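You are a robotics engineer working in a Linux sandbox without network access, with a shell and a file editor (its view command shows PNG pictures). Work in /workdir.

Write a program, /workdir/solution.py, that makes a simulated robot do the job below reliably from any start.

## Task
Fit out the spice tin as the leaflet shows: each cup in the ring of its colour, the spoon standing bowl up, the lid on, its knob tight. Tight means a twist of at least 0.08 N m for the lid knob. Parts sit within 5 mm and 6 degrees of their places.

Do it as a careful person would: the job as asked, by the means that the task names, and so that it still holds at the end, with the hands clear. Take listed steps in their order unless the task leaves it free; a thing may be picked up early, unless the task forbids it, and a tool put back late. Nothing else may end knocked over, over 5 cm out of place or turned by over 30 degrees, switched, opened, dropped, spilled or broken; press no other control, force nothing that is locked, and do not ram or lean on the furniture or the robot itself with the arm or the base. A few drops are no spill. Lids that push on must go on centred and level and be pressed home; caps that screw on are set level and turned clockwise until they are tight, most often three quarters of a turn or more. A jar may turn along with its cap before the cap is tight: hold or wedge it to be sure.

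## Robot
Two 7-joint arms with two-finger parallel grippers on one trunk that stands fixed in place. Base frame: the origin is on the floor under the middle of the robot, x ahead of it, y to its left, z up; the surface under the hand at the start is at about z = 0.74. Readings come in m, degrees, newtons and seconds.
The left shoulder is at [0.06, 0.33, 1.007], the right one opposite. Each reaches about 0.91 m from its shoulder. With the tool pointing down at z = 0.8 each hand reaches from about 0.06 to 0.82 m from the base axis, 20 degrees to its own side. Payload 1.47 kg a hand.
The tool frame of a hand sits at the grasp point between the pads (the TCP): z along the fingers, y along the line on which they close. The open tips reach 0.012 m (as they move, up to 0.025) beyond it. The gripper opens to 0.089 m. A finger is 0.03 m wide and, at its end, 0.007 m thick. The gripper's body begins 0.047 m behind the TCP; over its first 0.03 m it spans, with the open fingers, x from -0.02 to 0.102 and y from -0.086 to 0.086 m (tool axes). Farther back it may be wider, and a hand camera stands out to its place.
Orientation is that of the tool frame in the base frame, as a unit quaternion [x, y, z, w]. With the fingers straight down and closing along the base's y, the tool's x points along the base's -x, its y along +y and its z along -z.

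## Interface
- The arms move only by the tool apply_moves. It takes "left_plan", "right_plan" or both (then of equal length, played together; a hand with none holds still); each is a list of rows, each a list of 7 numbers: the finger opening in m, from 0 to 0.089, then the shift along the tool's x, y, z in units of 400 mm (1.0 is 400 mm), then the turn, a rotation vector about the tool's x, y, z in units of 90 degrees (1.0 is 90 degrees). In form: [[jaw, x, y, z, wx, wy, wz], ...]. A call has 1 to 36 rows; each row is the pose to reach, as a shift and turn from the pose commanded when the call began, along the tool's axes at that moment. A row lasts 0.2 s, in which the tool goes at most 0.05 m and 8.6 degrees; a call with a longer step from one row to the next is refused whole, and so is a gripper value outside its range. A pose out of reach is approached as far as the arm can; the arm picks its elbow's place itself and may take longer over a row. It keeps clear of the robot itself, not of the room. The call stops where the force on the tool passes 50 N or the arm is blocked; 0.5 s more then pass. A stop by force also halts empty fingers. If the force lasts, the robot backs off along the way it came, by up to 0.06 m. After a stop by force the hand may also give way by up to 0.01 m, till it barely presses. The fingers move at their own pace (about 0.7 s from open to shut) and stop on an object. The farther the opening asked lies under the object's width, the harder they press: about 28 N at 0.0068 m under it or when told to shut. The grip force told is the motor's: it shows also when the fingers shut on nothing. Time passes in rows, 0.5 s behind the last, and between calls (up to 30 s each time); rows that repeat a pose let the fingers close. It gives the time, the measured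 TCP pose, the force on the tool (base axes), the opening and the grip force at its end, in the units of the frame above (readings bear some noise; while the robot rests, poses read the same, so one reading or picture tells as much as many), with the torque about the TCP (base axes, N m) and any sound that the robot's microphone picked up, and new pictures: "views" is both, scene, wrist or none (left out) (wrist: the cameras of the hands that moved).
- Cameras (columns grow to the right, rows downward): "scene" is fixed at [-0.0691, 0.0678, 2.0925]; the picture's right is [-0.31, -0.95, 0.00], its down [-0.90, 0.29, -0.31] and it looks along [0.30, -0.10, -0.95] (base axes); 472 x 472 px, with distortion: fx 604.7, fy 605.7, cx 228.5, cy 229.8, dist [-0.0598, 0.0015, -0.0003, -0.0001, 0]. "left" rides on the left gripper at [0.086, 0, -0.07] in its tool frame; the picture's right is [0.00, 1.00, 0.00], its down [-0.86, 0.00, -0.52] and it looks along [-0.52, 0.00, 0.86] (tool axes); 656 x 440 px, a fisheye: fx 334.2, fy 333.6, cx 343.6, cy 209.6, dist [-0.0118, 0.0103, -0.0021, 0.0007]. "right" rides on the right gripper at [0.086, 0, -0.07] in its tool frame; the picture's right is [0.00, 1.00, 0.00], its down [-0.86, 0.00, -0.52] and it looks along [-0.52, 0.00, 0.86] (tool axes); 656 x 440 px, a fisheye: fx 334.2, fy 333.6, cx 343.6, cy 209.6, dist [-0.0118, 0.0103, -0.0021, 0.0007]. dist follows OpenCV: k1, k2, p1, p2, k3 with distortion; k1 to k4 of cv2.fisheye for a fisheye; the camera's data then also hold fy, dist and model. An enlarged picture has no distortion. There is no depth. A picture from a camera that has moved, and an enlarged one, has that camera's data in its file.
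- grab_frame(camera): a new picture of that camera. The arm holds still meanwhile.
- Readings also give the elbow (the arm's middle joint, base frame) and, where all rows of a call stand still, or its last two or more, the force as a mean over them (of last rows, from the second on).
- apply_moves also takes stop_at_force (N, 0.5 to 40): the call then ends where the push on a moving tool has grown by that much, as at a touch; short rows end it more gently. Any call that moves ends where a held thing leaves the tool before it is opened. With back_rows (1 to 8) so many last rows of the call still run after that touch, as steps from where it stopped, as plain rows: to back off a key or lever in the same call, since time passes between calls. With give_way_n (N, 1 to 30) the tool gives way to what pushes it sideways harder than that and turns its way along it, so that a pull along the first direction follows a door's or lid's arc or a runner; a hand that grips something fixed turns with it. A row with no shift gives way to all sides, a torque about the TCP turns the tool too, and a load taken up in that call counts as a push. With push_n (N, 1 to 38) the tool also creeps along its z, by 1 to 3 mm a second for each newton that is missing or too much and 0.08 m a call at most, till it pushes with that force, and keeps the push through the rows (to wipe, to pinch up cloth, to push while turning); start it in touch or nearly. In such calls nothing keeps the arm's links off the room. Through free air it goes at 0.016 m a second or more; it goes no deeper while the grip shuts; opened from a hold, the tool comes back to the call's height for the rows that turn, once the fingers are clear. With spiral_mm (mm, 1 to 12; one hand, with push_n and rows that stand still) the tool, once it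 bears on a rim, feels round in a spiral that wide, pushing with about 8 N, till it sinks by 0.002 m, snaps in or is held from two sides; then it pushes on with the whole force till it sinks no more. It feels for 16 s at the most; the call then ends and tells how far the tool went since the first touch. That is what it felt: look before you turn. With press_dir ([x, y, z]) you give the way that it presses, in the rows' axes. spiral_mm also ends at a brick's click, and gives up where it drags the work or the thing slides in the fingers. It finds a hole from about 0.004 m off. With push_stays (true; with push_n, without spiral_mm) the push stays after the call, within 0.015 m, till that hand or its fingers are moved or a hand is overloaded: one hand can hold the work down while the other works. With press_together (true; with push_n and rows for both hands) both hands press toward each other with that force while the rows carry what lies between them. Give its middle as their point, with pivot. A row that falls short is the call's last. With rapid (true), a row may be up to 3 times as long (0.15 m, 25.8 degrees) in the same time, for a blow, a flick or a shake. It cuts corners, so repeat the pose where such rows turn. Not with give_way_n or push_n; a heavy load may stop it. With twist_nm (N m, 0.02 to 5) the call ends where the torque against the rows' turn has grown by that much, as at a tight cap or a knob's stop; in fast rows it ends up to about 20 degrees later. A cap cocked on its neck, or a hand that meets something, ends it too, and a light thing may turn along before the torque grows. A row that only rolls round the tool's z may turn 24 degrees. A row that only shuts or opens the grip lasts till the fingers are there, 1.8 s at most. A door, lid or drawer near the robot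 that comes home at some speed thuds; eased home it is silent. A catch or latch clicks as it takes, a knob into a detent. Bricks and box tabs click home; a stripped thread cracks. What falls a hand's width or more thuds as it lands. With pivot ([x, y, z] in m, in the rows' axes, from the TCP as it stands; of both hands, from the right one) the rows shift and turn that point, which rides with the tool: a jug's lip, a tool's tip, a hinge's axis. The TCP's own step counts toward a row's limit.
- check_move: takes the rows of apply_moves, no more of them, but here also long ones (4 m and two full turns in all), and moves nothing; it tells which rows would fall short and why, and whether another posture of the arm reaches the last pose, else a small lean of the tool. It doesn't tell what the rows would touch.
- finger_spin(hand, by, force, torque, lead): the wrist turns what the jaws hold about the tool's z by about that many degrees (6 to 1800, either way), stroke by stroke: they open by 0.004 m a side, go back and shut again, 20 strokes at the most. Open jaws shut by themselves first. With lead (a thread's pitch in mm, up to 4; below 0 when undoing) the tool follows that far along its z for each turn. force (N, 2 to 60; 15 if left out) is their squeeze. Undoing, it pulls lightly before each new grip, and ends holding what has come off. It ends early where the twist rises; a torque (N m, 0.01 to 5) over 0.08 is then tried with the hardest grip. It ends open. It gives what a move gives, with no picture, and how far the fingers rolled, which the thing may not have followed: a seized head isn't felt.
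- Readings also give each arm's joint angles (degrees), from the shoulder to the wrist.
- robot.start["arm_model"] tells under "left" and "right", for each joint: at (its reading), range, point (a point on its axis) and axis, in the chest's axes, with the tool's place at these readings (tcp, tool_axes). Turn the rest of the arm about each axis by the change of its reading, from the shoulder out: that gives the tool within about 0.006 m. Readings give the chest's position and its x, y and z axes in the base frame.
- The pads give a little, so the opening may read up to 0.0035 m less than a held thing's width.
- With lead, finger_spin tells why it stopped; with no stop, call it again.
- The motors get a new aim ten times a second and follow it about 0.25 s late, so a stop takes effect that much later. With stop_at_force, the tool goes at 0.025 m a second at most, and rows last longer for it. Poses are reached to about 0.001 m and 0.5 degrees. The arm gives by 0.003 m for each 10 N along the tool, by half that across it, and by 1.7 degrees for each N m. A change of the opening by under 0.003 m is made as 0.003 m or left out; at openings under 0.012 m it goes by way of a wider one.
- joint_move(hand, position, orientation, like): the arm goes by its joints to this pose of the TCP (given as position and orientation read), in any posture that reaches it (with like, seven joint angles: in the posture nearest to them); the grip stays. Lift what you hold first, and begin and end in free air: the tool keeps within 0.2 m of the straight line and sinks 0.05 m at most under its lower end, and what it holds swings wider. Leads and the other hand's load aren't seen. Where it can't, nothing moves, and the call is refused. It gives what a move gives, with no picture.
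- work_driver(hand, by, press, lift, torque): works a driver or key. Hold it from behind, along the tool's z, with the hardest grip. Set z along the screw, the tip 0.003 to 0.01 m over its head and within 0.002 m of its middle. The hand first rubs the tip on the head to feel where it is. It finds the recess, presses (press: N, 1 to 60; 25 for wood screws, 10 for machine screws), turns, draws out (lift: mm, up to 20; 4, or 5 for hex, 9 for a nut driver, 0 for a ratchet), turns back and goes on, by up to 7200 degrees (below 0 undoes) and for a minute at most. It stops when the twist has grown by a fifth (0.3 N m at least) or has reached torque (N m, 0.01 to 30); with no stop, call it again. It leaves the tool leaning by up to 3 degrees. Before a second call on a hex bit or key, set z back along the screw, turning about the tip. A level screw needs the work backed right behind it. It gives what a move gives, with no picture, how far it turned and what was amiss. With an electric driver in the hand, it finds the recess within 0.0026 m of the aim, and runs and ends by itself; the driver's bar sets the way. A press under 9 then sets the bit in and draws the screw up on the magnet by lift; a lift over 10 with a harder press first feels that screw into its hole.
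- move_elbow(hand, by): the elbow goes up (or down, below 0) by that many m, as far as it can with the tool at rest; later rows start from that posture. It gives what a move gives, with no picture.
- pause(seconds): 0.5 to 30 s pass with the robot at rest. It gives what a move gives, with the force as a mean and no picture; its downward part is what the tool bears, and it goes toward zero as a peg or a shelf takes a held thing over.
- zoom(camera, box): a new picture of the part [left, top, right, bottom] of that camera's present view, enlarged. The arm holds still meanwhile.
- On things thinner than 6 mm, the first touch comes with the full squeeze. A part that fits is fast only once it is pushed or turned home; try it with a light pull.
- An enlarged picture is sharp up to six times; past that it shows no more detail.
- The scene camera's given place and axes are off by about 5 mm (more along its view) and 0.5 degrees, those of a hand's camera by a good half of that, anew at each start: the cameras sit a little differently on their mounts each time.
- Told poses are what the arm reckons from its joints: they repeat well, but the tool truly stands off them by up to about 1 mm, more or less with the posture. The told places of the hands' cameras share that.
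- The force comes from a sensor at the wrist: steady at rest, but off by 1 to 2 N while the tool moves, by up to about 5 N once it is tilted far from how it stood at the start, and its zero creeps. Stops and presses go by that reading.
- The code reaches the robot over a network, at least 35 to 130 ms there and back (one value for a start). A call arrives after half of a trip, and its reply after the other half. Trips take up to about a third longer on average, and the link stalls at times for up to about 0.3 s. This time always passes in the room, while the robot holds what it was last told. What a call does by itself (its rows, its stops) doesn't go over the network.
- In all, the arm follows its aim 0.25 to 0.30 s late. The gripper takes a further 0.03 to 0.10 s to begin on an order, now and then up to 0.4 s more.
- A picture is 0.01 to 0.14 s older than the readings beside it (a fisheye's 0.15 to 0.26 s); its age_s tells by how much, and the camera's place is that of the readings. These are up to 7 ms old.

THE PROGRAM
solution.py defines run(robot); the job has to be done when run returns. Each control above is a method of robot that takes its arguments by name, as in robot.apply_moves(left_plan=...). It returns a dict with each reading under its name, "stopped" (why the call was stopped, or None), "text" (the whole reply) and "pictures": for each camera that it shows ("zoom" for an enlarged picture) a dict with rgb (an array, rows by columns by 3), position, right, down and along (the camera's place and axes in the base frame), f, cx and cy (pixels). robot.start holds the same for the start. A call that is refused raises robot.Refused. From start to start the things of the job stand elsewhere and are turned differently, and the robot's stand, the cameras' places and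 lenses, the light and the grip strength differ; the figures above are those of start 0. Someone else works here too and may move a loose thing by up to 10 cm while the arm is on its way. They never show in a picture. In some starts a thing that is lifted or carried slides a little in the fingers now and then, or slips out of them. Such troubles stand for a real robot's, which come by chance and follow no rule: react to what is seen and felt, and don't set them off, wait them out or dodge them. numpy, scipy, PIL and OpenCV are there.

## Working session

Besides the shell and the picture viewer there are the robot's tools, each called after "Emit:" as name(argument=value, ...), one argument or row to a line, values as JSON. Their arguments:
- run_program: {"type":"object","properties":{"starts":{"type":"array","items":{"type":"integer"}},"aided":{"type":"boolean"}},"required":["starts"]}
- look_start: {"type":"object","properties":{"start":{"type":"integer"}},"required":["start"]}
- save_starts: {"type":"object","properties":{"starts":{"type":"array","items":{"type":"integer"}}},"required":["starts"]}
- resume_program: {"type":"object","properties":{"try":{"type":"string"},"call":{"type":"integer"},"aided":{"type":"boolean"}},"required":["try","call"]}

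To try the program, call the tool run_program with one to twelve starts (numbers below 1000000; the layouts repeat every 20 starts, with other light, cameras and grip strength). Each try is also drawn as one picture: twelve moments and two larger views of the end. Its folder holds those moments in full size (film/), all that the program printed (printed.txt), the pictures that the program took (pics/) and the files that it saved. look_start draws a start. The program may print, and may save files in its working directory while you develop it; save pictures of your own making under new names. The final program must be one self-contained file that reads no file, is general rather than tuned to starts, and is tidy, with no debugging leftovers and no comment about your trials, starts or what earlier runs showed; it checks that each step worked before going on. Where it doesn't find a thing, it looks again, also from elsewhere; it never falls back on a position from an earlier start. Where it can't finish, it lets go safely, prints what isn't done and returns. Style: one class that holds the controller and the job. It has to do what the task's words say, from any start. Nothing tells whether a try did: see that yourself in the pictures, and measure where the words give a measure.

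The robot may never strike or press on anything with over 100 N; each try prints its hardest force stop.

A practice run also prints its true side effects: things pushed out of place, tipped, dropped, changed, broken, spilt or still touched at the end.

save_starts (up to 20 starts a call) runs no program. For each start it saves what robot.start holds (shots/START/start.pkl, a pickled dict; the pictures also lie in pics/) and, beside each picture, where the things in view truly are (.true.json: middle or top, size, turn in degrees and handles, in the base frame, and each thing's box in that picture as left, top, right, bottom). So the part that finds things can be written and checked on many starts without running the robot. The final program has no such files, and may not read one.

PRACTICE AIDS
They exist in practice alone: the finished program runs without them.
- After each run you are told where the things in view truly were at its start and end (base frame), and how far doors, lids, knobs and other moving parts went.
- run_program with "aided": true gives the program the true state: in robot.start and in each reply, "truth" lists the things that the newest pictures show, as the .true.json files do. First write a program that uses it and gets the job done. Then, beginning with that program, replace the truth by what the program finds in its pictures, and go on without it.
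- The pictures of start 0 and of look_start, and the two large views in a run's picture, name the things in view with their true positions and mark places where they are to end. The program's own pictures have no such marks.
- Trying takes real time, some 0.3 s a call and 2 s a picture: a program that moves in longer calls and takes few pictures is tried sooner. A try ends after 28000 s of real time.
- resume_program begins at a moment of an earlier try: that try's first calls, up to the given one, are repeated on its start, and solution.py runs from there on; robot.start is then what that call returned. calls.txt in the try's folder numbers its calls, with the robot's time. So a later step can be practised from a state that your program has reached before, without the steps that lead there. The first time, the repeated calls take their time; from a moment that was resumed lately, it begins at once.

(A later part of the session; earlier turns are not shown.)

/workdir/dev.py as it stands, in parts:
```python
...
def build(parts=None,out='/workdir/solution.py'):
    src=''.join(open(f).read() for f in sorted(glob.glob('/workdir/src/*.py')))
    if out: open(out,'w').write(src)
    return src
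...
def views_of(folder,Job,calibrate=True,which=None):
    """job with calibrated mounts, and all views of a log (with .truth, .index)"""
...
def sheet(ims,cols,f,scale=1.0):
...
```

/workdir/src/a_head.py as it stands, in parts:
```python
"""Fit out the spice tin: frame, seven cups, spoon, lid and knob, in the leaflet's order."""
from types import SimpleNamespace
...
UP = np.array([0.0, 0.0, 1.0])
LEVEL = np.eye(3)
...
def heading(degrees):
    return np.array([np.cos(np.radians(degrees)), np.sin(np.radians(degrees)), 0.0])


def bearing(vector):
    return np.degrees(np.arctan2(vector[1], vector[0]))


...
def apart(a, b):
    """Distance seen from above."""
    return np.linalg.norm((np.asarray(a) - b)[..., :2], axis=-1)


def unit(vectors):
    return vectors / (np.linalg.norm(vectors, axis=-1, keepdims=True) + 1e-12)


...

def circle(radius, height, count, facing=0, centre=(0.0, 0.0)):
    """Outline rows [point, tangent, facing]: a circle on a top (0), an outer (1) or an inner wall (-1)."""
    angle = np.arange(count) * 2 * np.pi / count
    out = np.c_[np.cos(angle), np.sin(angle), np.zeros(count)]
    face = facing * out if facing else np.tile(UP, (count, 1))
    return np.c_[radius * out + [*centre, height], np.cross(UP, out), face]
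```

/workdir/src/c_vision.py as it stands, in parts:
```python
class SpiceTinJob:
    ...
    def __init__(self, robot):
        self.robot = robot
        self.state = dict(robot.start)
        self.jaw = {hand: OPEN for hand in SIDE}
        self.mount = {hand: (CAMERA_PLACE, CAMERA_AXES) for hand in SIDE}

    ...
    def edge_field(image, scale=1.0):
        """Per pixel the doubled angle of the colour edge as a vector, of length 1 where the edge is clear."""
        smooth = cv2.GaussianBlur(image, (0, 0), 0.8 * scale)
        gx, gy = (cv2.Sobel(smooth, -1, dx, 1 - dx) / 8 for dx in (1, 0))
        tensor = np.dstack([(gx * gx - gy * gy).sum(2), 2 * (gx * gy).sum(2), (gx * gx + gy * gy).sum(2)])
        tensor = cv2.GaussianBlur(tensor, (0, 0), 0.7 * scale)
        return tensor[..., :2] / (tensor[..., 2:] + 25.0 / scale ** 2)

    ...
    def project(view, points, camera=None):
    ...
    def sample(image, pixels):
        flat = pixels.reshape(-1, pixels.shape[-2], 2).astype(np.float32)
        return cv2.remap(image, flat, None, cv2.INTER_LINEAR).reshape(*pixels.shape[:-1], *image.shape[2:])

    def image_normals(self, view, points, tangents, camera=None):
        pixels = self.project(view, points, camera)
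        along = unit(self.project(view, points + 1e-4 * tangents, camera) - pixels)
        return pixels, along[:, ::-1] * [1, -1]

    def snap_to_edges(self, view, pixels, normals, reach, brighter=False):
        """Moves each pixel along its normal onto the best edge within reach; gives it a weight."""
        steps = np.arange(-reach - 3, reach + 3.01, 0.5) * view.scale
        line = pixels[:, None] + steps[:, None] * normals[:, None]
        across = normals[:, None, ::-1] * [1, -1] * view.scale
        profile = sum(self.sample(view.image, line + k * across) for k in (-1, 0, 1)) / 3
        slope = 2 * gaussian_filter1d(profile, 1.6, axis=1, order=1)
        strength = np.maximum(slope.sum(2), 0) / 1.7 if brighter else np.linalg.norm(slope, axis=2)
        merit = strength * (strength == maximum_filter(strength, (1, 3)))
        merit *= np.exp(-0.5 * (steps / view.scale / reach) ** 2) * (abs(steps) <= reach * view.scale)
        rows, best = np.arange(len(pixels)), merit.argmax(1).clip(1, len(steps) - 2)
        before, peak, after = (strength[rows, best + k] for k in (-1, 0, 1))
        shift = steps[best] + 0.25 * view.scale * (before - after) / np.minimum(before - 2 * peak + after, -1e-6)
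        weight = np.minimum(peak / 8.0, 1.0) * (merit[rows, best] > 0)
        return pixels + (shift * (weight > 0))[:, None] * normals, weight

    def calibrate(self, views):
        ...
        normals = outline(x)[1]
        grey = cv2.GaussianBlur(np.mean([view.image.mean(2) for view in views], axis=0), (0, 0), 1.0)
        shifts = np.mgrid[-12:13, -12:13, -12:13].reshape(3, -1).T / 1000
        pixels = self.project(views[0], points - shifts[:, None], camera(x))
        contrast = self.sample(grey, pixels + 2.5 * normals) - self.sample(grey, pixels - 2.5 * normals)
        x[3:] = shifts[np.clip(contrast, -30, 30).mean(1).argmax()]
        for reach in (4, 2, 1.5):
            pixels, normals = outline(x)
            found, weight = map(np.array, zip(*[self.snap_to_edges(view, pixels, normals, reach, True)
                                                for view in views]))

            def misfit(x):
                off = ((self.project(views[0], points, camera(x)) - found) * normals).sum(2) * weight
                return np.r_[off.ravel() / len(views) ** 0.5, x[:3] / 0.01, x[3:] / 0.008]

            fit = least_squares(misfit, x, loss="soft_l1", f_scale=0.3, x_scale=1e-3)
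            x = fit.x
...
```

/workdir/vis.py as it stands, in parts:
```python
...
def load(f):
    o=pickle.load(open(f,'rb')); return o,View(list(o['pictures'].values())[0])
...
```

View /workdir/pics/m.png

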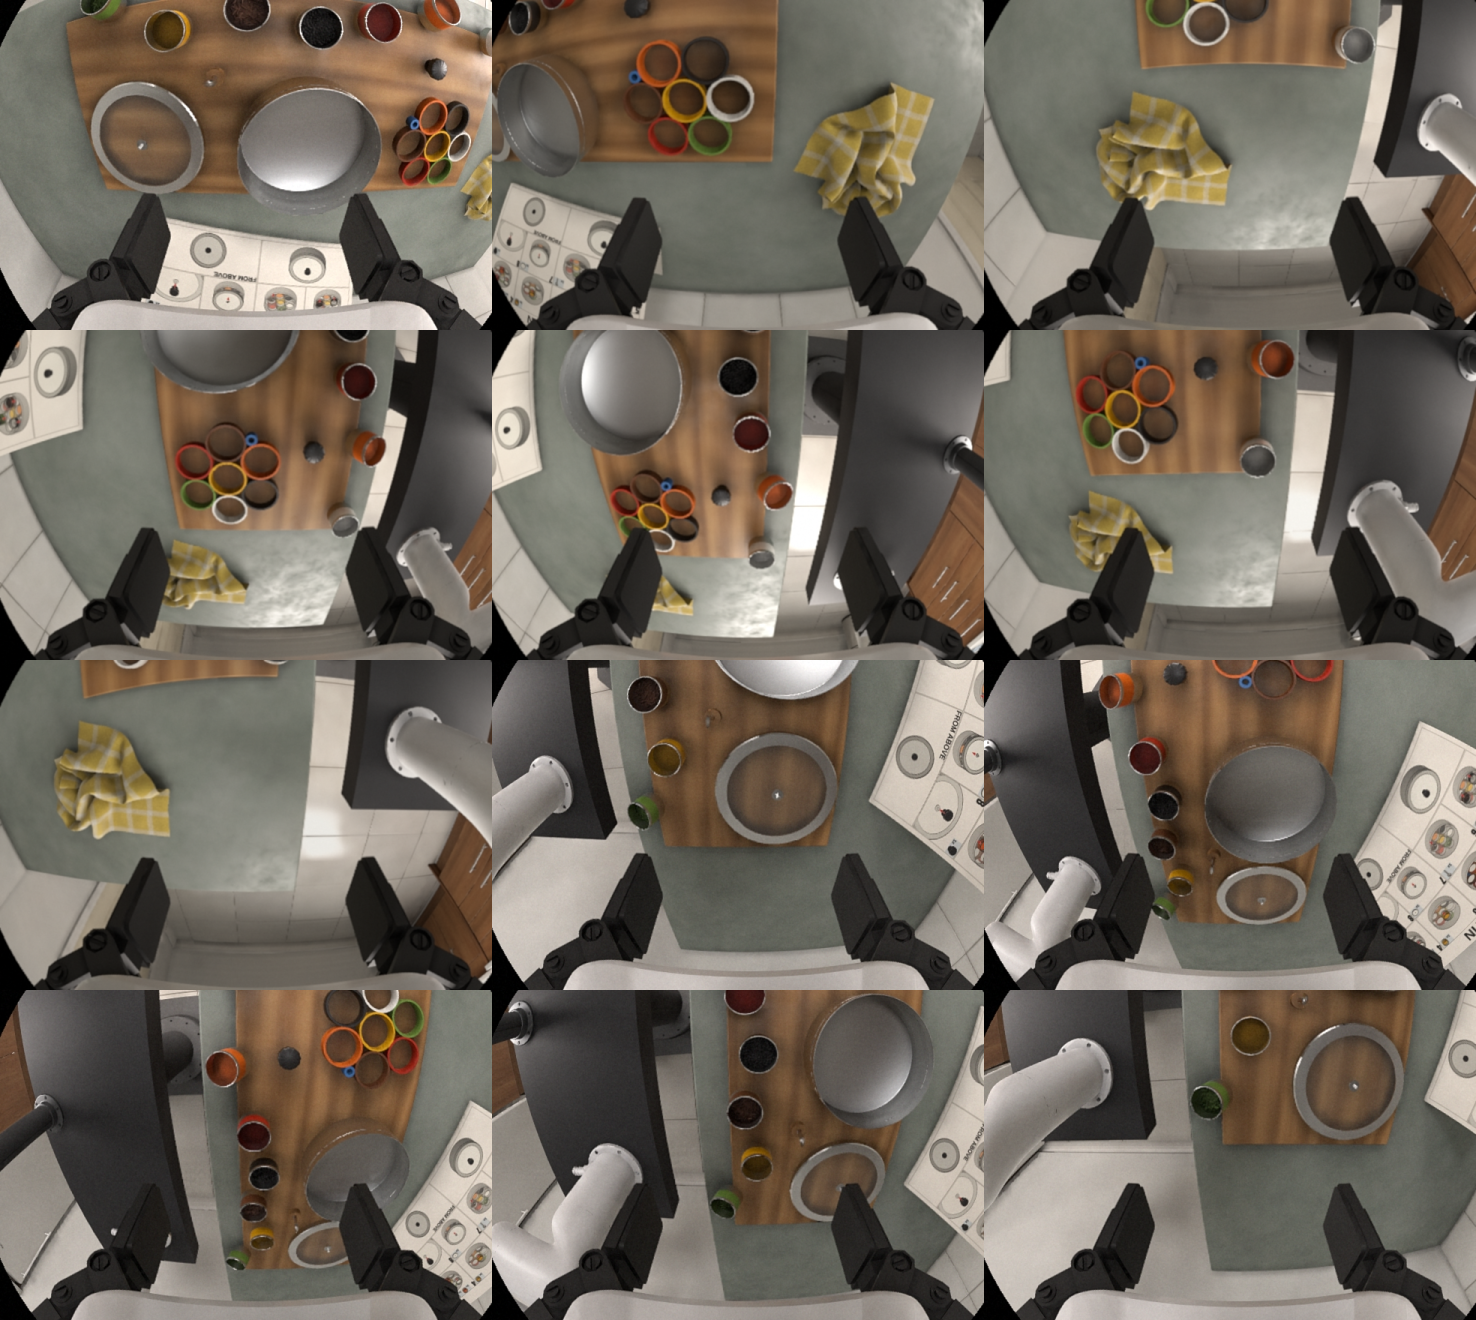

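```bash
cd /workdir && python3 - <<'E'
from dev import *
ims=[]
for n in ['salt1','chilli1','turmeric1','clove1','peppercorn1','cardamom1','masala1','salt0']:
    o=pickle.load(open(f'runs/007_start0/{n}.pkl','rb')); p=list(o['pictures'].values())[0]
    ims.append(p['rgb'][170:360,245:440] if n[-1]=='1' else p['rgb'][120:310,245:440])
sheet(ims,4,'pics/m.png',2.0)
E
ls runs/004_start0/*.pkl | xargs -n1 basename | tr '\n' ' '
```

```text
a.pkl cup1.pkl frame1.pkl frame2.pkl frame3.pkl knob1.pkl l1.pkl l2.pkl lid1.pkl lid2.pkl lid3.pkl spoon1.pkl spoon2.pkl spoon3.pkl tin1.pkl tin2.pkl 
```

View /workdir/pics/m.png

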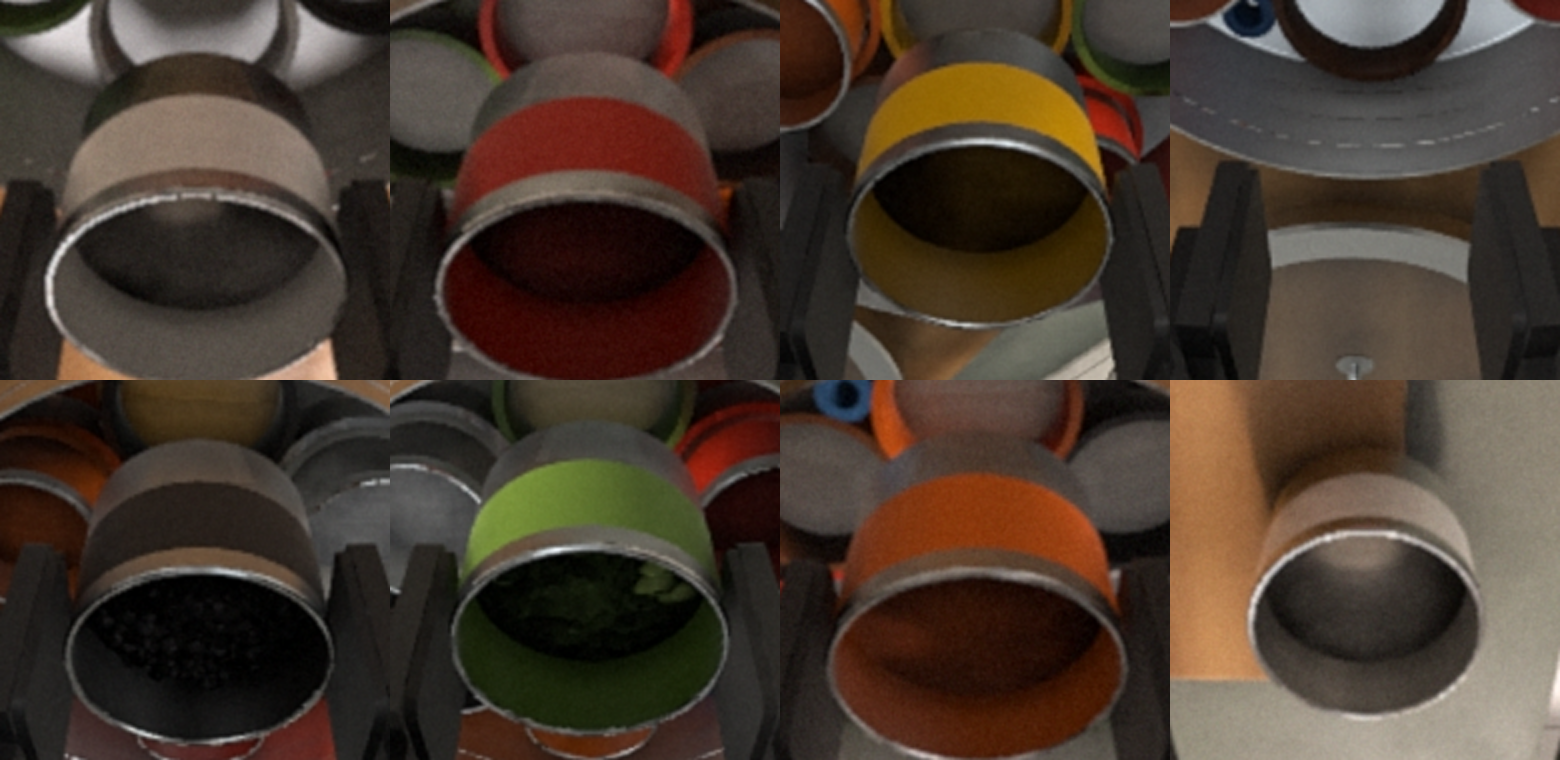

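```bash
cd /workdir && python3 - <<'E'
from dev import *
ims=[]
for n in ['cup1','knob1','lid1','lid2','lid3','spoon1','spoon2','spoon3','tin1','tin2','frame2','frame3']:
    o=pickle.load(open(f'runs/004_start0/{n}.pkl','rb')); p=list(o['pictures'].values())[0]
    ims.append(cv2.resize(p['rgb'],(390,int(390*p['rgb'].shape[0]/p['rgb'].shape[1])),interpolation=cv2.INTER_AREA))
sheet(ims,4,'pics/m.png',1.0)
E
```

```text
(no output)
```

View /workdir/pics/m.png

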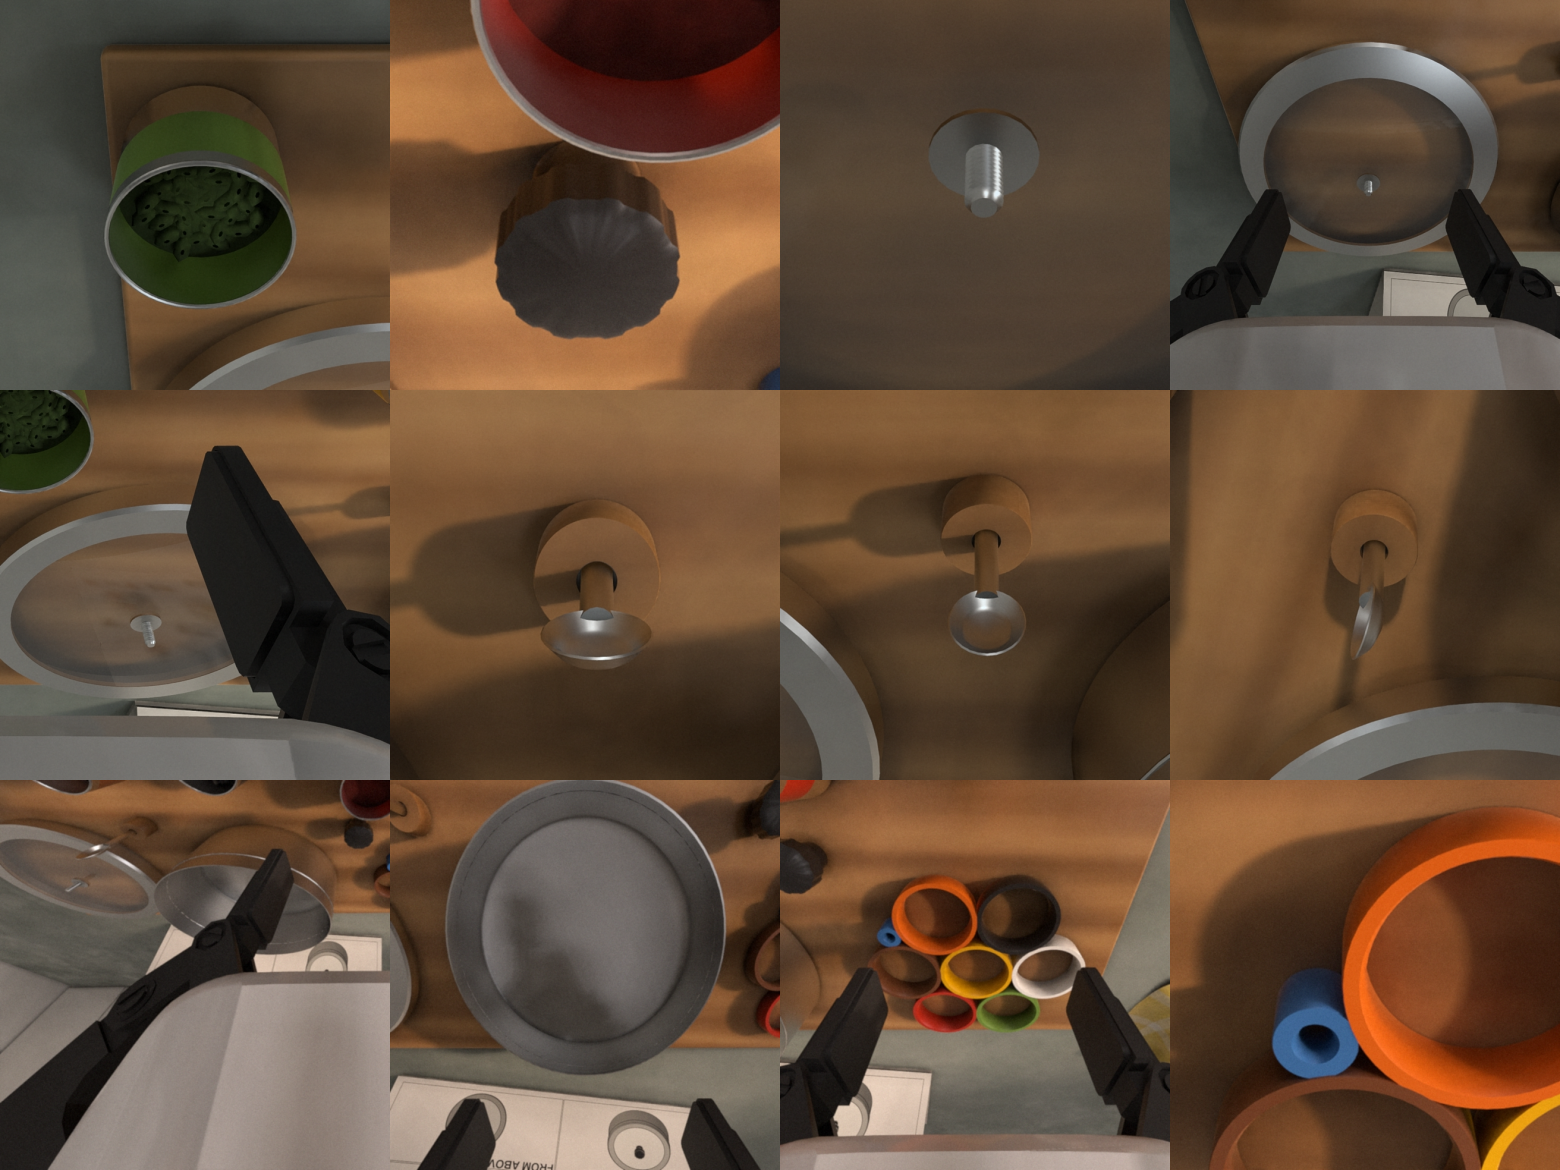

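```bash
cd /workdir && cat > prof.py <<'E'
from dev import *
exec(build(out=None))
J=SpiceTinJob
runs=sorted(glob.glob('runs/013_start1*'))
names={'spice tin':(.08,.102,-.004,.068),'spice tin lid':(.07,.104,-.002,.022),'cup':(.018,.030,-.002,.048),'lid knob':(.006,.020,-.002,.032)}
acc={}
for r in runs[:8]:
    j,vs=views_of(r,J)
    T={}
    for v in vs: T.update(v.truth)
    for n,(r0,r1,z0,z1) in names.items():
      for k,t in T.items():
        if not (k==n or (n=='cup' and k.endswith(' cup'))) or t.get('tilt'): continue
        c=np.array([*t['centre'][:2],0.749])
        R,Z=np.meshgrid(np.arange(r0,r1,.00025),np.arange(z0,z1,.0005))
        for v in vs:
            if apart(c,v.position)>0.3: continue
            g=cv2.GaussianBlur(v.image,(0,0),0.5)
            for a in range(0,360,12):
                u=heading(a); P=c+R[...,None]*u+Z[...,None]*UP
                px=j.project(v,P); m=j.sample(v.clear,px)>254
                if not m.any(): continue
                tg=unit(j.project(v,P+1e-4*np.cross(UP,u))-px); nn=tg[...,::-1]*[1,-1]
                e=np.linalg.norm(j.sample(g,px+.5*nn)-j.sample(g,px-.5*nn),axis=-1)
                front=((v.position-c-0.5*(r0+r1)*u)@u>0)
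                A=acc.setdefault((n,front),np.zeros((2,)+R.shape)); A[0]+=np.minimum(e,20)*m; A[1]+=m
import matplotlib; matplotlib.use('Agg'); import matplotlib.pyplot as plt
fig,ax=plt.subplots(1,8,figsize=(22,9))
for i,(n,(r0,r1,z0,z1)) in enumerate(names.items()):
    for f in (0,1):
        A=acc[(n,bool(f))]; ax[2*i+f].imshow(A[0]/np.maximum(A[1],1),origin='lower',extent=np.array([r0-.000125,r1-.000125,z0-.00025,z1-.00025])*1000,aspect='auto'); ax[2*i+f].set_title(n+(' front' if f else ' back'))
plt.tight_layout(); plt.savefig('pics/m.png',dpi=70)
E
python3 -c "import matplotlib" && time python3 prof.py
```

```text
Traceback (most recent call last):
  File "<string>", line 1, in <module>
    import matplotlib
ModuleNotFoundError: No module named 'matplotlib'
```

```bash
cd /workdir && python3 - <<'E'
s=open('prof.py').read()
s=s[:s.index('import matplotlib')]+'''
ims=[]
for n,(r0,r1,z0,z1) in names.items():
    for f in (0,1):
        A=acc[(n,bool(f))]; im=A[0]/np.maximum(A[1],1); im=(im-im.min())/(im.max()-im.min())*255
        im=cv2.applyColorMap(cv2.resize(im[::-1].astype('u1'),(380,440),interpolation=cv2.INTER_LINEAR),cv2.COLORMAP_VIRIDIS)[:,:,::-1].copy()
        for r in np.arange(np.ceil(r0*500)*2,r1*1000,2 if r1-r0<.03 else 4):
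            x=int((r/1000-r0+.000125)/(r1-r0)*380); cv2.line(im,(x,430),(x,440),(255,255,255)); cv2.putText(im,'%d'%r,(x-8,426),0,.35,(255,255,255))
        for z in np.arange(0,z1*1000,4):
            y=int(440-(z/1000-z0+.00025)/(z1-z0)*440); cv2.line(im,(0,y),(10,y),(255,255,255)); cv2.putText(im,'%d'%z,(12,y+4),0,.35,(255,255,255))
        cv2.putText(im,n+(' front' if f else ' back'),(60,14),0,.5,(255,0,0)); ims.append(im)
sheet(ims,4,'pics/m.png')
'''
open('prof.py','w').write(s)
E
time python3 prof.py
```

```text
real	0m26.046s
user	0m24.638s
sys	0m1.298s
```

View /workdir/pics/m.png

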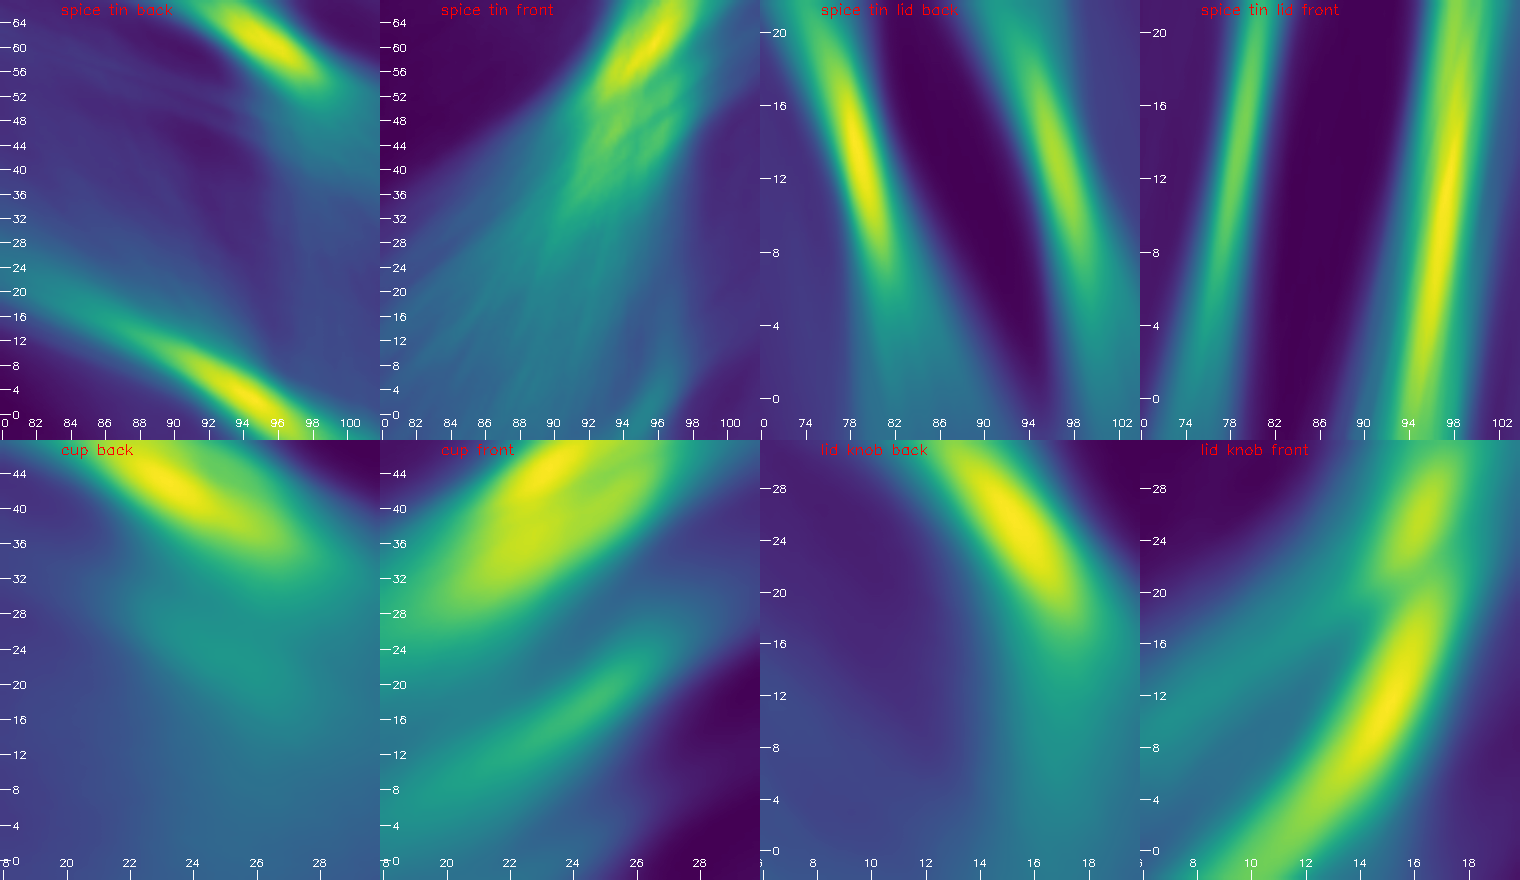

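```bash
cd /workdir && python3 - <<'E'
s=open('src/a_head.py').read()
i=s.index('def circle('); 
head=s[:i]
open('src/a_head.py','w').write(head)
open('src/b_parts.py','w').write('''EDGE, BRIGHT_LINE, BRIGHTENING = range(3)


def circle(radius, height, count, facing=0, centre=(0.0, 0.0), kind=EDGE):
    """Outline rows [point, tangent, facing, kind]: a circle on a top (0), an outer (1) or an inner wall (-1)."""
    angle = np.arange(count) * 2 * np.pi / count
    out = np.c_[np.cos(angle), np.sin(angle), np.zeros(count)]
    face = facing * out if facing else np.tile(UP, (count, 1))
    return np.c_[radius * out + [*centre, height], np.cross(UP, out), face, np.full(count, kind)]


def part(radius, height, circles, walls=()):
    """A part's bulk, its circles and its upright round walls (radius, bottom, top), from the middle of its foot."""
    return SimpleNamespace(radius=radius, height=height, rows=np.vstack(circles), walls=walls)


# The parts. The frame's own axes are those of the base when it lies as the leaflet draws it.
BOARD = 0.749
RINGS = {"yellow": np.zeros(3), "orange": 0.06 * heading(210), "white": 0.06 * heading(90),
         "red": 0.06 * heading(330), "brown": 0.06 * heading(270), "black": 0.06 * heading(150),
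         "green": 0.06 * heading(30)}
SOCKET = 0.076 * heading(240)
TIN = part(0.0957, 0.062, [circle(0.0951, 0.0615, 90, kind=BRIGHT_LINE), circle(0.0953, 0.061, 90)])
LID = part(0.099, 0.016, [circle(0.079, 0.014, 72), circle(0.0975, 0.013, 72)])
FRAME = part(0.09, 0.016, [circle(radius, 0.016, 24, centre=ring[:2]) for ring in RINGS.values()
                           for radius in (0.0268, 0.0304)] + [circle(0.0086, 0.016, 16, centre=SOCKET[:2])])
CUP = part(0.025, 0.044, [circle(0.0242, 0.044, 48, kind=BRIGHT_LINE), circle(0.0248, 0.039, 24, 1),
                          circle(0.0248, 0.018, 48, 1), circle(0.0245, 0.001, 24, 1)], [(0.0248, 0.019, 0.038)])
KNOB = part(0.016, 0.028, [circle(0.0157, 0.025, 40), circle(0.0157, 0.013, 32, 1)], [(0.016, 0.014, 0.024)])


''')
s=open('src/c_vision.py').read()
s=s.replace('''def snap_to_edges(self, view, pixels, normals, reach, brighter=False):''','''def snap_to_edges(self, view, pixels, normals, reach, kinds):''')
s=s.replace('''        strength = np.maximum(slope.sum(2), 0) / 1.7 if brighter else np.linalg.norm(slope, axis=2)
''','''        bend = 7 * gaussian_filter1d(profile.mean(2), 2.0, axis=1, order=2)
        strength = np.choose(np.reshape(kinds, (-1, 1)), [np.linalg.norm(slope, axis=2), -bend, slope.sum(2) / 1.7])
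''')
s=s.replace("merit = strength * (strength == maximum_filter(strength, (1, 3)))","merit = strength.clip(0) * (strength == maximum_filter(strength, (1, 3)))")
s=s.replace("self.snap_to_edges(view, pixels, normals, reach, True)","self.snap_to_edges(view, pixels, normals, reach, BRIGHTENING)")
s=s.replace("        self.mount = {hand","        self.things = {}\n        self.mount = {hand",1)
open('src/c_vision.py','w').write(s)
E
cat > src/d_fit.py <<'E'

    # ------------------------------------------------------------------ finding parts

    def hidden(self, view, points, shown):
        """Which points the gripper, the tin or a cup hides from a view."""
        hidden = self.sample(view.clear, self.project(view, points)) < 255
        rays = (view.position - points) / np.maximum(view.position[2] - points[:, 2:], 1e-3)
        for name, thing in self.things.items():
            if name == shown or (thing.part is not CUP and thing.part is not TIN):
                continue
            low, high = (points + rays * np.maximum(thing.position[2] + z - points[:, 2:], 0)
                         for z in (0.0, thing.part.height))
            way = (high - low)[:, :2]
            share = np.clip(((thing.position - low)[:, :2] * way).sum(1) / ((way * way).sum(1) + 1e-12), 0, 1)
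            behind = apart(low + share[:, None] * (high - low), thing.position) < thing.part.radius + 0.001
            if thing.part is TIN:
                behind &= np.maximum(apart(low, thing.position), apart(high, thing.position)) > TIN.radius - 0.002
            hidden |= behind & (points[:, 2] < thing.position[2] + thing.part.height - 0.003)
        return hidden

    def outline(self, view, thing):
        """The points of a thing's outline that a view shows, with their tangents and kinds."""
        eye = (view.position - thing.position) @ thing.rotation
        rows = [thing.part.rows[(unit(eye - thing.part.rows[:, :3]) * thing.part.rows[:, 6:9]).sum(1) > 0.2]]
        for radius, bottom, top in thing.part.walls:
            if apart(eye, 0) > 2 * radius:
                for side in (-1, 1):
                    out = heading(bearing(eye) + side * np.degrees(np.arccos(radius / apart(eye, 0))))
                    rows += [np.r_[radius * out + z * UP, UP, out, EDGE][None] for z in np.arange(bottom, top, 0.003)]
        rows = np.vstack(rows)
        points, tangents = thing.position + rows[:, :3] @ thing.rotation.T, rows[:, 3:6] @ thing.rotation.T
        seen = ~self.hidden(view, points, thing.name) if len(rows) else []
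        return points[seen], tangents[seen], rows[seen, 9].astype(int)

    def fit(self, guess, views, free=SLIDES, reaches=(4, 2.5, 1.5, 1.5)):
        """Shifts and turns a thing till its outline lies on the views' edges; scores the match from 0 to 1."""
        thing = SimpleNamespace(**vars(guess))
        for reach in reaches:
            pivot = thing.position + thing.rotation[:, 2] * thing.part.height * 0.8
            slopes, offs, weights = [], [], []
            for view in views:
                points, tangents, kinds = self.outline(view, thing)
                if len(points) > 5:
                    pixels, normals = self.image_normals(view, points, tangents)
                    found, weight = self.snap_to_edges(view, pixels, normals, reach, kinds)
                    moves = [np.tile(axis, (len(points), 1)) for axis in LEVEL]
                    moves += [np.cross(axis, points - pivot) for axis in LEVEL]
                    moved = self.project(view, points + 1e-5 * np.array(moves)[free])
                    slopes.append(((moved - pixels) * normals).sum(2).T / 1e-5 / view.scale)
                    offs.append(((found - pixels) * normals).sum(1) / view.scale)
                    weights.append(weight)
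            if not slopes:
                break
            slopes, offs, weights = map(np.concatenate, (slopes, offs, weights))
            stiffness, step = np.diag(np.array([4e4] * 3 + [30.0] * 3)[free]), np.zeros(6)
            for spread in np.geomspace(reach, max(0.4, reach / 5), 6):
                trust = weights / (1 + ((offs - slopes @ step[free]) / spread) ** 2) ** 2
                step[free] = np.linalg.solve(slopes.T * trust @ slopes + stiffness, slopes.T * trust @ offs)
            change = Rotation.from_rotvec(step[3:]).as_matrix()
            thing.position, thing.rotation = pivot + step[:3] + change @ (thing.position - pivot), change @ thing.rotation
        thing.score, thing.seen = self.match(thing, views)
        return thing

    def match(self, thing, views):
        """The share of a thing's shown outline that lies on edges, and how many outlines' worth is shown."""
        hits, shown = 0.0, 0
        for view in views:
            points, tangents, kinds = self.outline(view, thing)
            if len(points) > 5:
                pixels, normals = self.image_normals(view, points, tangents)
                found, weight = self.snap_to_edges(view, pixels, normals, 2.0, kinds)
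                doubled = np.c_[normals[:, 0] ** 2 - normals[:, 1] ** 2, 2 * normals.prod(axis=1)]
                along = (unit(self.sample(view.edges, pixels)) * doubled).sum(1) > 0.75
                near = np.linalg.norm(found - pixels, axis=1) < view.scale
                hits, shown = hits + (np.minimum(2 * weight, 1) * near * along).sum(), shown + len(points)
        return hits / (shown + 10), shown / len(thing.part.rows)

    def ring_map(self, views, radii, height, grid):
        """For each cell of a grid, how well the views show circles of these radii round it at this height."""
        cell = grid[1, 0, 0] - grid[0, 0, 0]
        size = int(max(radii) / cell) + 3
        dy, dx = np.meshgrid(*[np.arange(-size, size + 1.0)] * 2)
        ring = sum(np.exp(-0.5 * (np.hypot(dx, dy) - radius / cell) ** 2 / 0.5) for radius in radii)
        ring, angle = ring / ring.sum(), 2 * np.arctan2(dx, dy)
        edges, seen = 0.0, 0.0
        for view in views:
            points = np.dstack([grid, np.full(grid.shape[:2], height)])
            pixels = self.project(view, points)
            clear = (self.sample(view.clear, pixels) == 255) * np.clip(
                1.4 - apart(points, view.position) / (view.position[2] - height), 0, 1).astype(np.float32)
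            edges = edges + self.edge_field(self.sample(view.image, pixels)) * clear[..., None]
            seen = seen + clear
        hits = sum(cv2.filter2D(edges[..., k], -1, ring * wave(angle), borderType=cv2.BORDER_CONSTANT)
                   for k, wave in enumerate((np.cos, np.sin)))
        return hits / (cv2.filter2D(seen, -1, ring, borderType=cv2.BORDER_CONSTANT) + 0.4)

    @staticmethod
    def peaks(scores, count, spacing=9):
        cells = np.argwhere((scores == maximum_filter(scores, spacing)) & (scores > 0.05))
        return [tuple(cell) for cell in cells[np.argsort(-scores[tuple(cells.T)])[:count]]]
E
python3 - <<'E'
s=open('/workdir/src/b_parts.py').read()
s=s.replace("EDGE, BRIGHT_LINE, BRIGHTENING = range(3)\n","EDGE, BRIGHT_LINE, BRIGHTENING = range(3)\n# What a fit may change, of the shifts along x, y, z and the turns about them.\nSLIDES, RISES, TIPS, TURNS, ANY = [0, 1], [0, 1, 2], [0, 1, 2, 3, 4], [0, 1, 5], [0, 1, 2, 3, 4, 5]\n")
s=s.replace("# The parts.",'''def thing_at(name, shape, position, rotation=LEVEL):
    return SimpleNamespace(name=name, part=shape, position=np.array(position, float), rotation=rotation)


# The parts.''')
open('/workdir/src/b_parts.py','w').write(s)
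E
cat > t1.py <<'E'
from dev import *
exec(build(out=None))
j,vs=views_of('runs/013_start115',SpiceTinJob)
grid=np.stack(np.meshgrid(np.arange(.15,.8,.001),np.arange(-.62,.55,.001),indexing='ij'),-1)
ims=[]
for radii,h in (([.0953],.81),([.079,.0975],.7625),([.0268,.0304],.765),([.0242],.793),([.0157],.774),([.011,.004],.763)):
    t=time.time(); m=j.ring_map(vs[2:],radii,h,grid); print(time.time()-t,[(tuple(grid[c].round(3).tolist()),round(float(m[c]),2)) for c in j.peaks(m,10)])
    ims.append(m[::-1,::-1]*300)
sheet(ims,2,'pics/m.png',0.65)
E
python3 t1.py
```

```text
1.783259630203247 [((0.505, -0.11), 0.61), ((0.494, -0.342), 0.27), ((0.486, -0.327), 0.23), ((0.51, -0.338), 0.21), ((0.495, -0.317), 0.21), ((0.509, -0.326), 0.2), ((0.482, -0.354), 0.2), ((0.472, -0.319), 0.18), ((0.507, -0.302), 0.18), ((0.476, -0.313), 0.18)]
1.8396155834197998 [((0.505, -0.355), 0.72), ((0.508, -0.335), 0.27), ((0.486, -0.348), 0.27), ((0.488, -0.365), 0.26), ((0.486, -0.36), 0.26), ((0.522, -0.344), 0.26), ((0.497, -0.336), 0.26), ((0.523, -0.364), 0.25), ((0.518, -0.108), 0.22), ((0.505, -0.104), 0.21)]
1.7774608135223389 [((0.506, 0.189), 0.81), ((0.505, 0.129), 0.74), ((0.453, 0.099), 0.73), ((0.558, 0.099), 0.63), ((0.558, 0.159), 0.63), ((0.453, 0.159), 0.62), ((0.505, 0.069), 0.52), ((0.282, 0.069), 0.42), ((0.342, -0.115), 0.41), ((0.342, -0.291), 0.4)]
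1.7460904121398926 [((0.343, -0.11), 0.8), ((0.327, -0.034), 0.79), ((0.327, -0.192), 0.76), ((0.344, -0.283), 0.71), ((0.306, 0.207), 0.65), ((0.285, 0.068), 0.55), ((0.283, -0.376), 0.48), ((0.493, 0.181), 0.39), ((0.488, 0.126), 0.37), ((0.442, 0.1), 0.36)]
1.6396589279174805 [((0.375, 0.08), 0.62), ((0.494, 0.179), 0.36), ((0.275, -0.377), 0.34), ((0.494, 0.119), 0.34), ((0.306, 0.208), 0.33), ((0.331, -0.037), 0.32), ((0.287, 0.068), 0.31), ((0.443, 0.089), 0.31), ((0.335, -0.105), 0.3), ((0.325, -0.202), 0.3)]
1.5968961715698242 [((0.467, 0.064), 0.53), ((0.506, -0.356), 0.26), ((0.379, 0.082), 0.26), ((0.41, -0.235), 0.22), ((0.507, 0.175), 0.21), ((0.372, 0.075), 0.21), ((0.444, -0.29), 0.2), ((0.574, 0.391), 0.2), ((0.468, -0.274), 0.19), ((0.494, 0.179), 0.19)]
```

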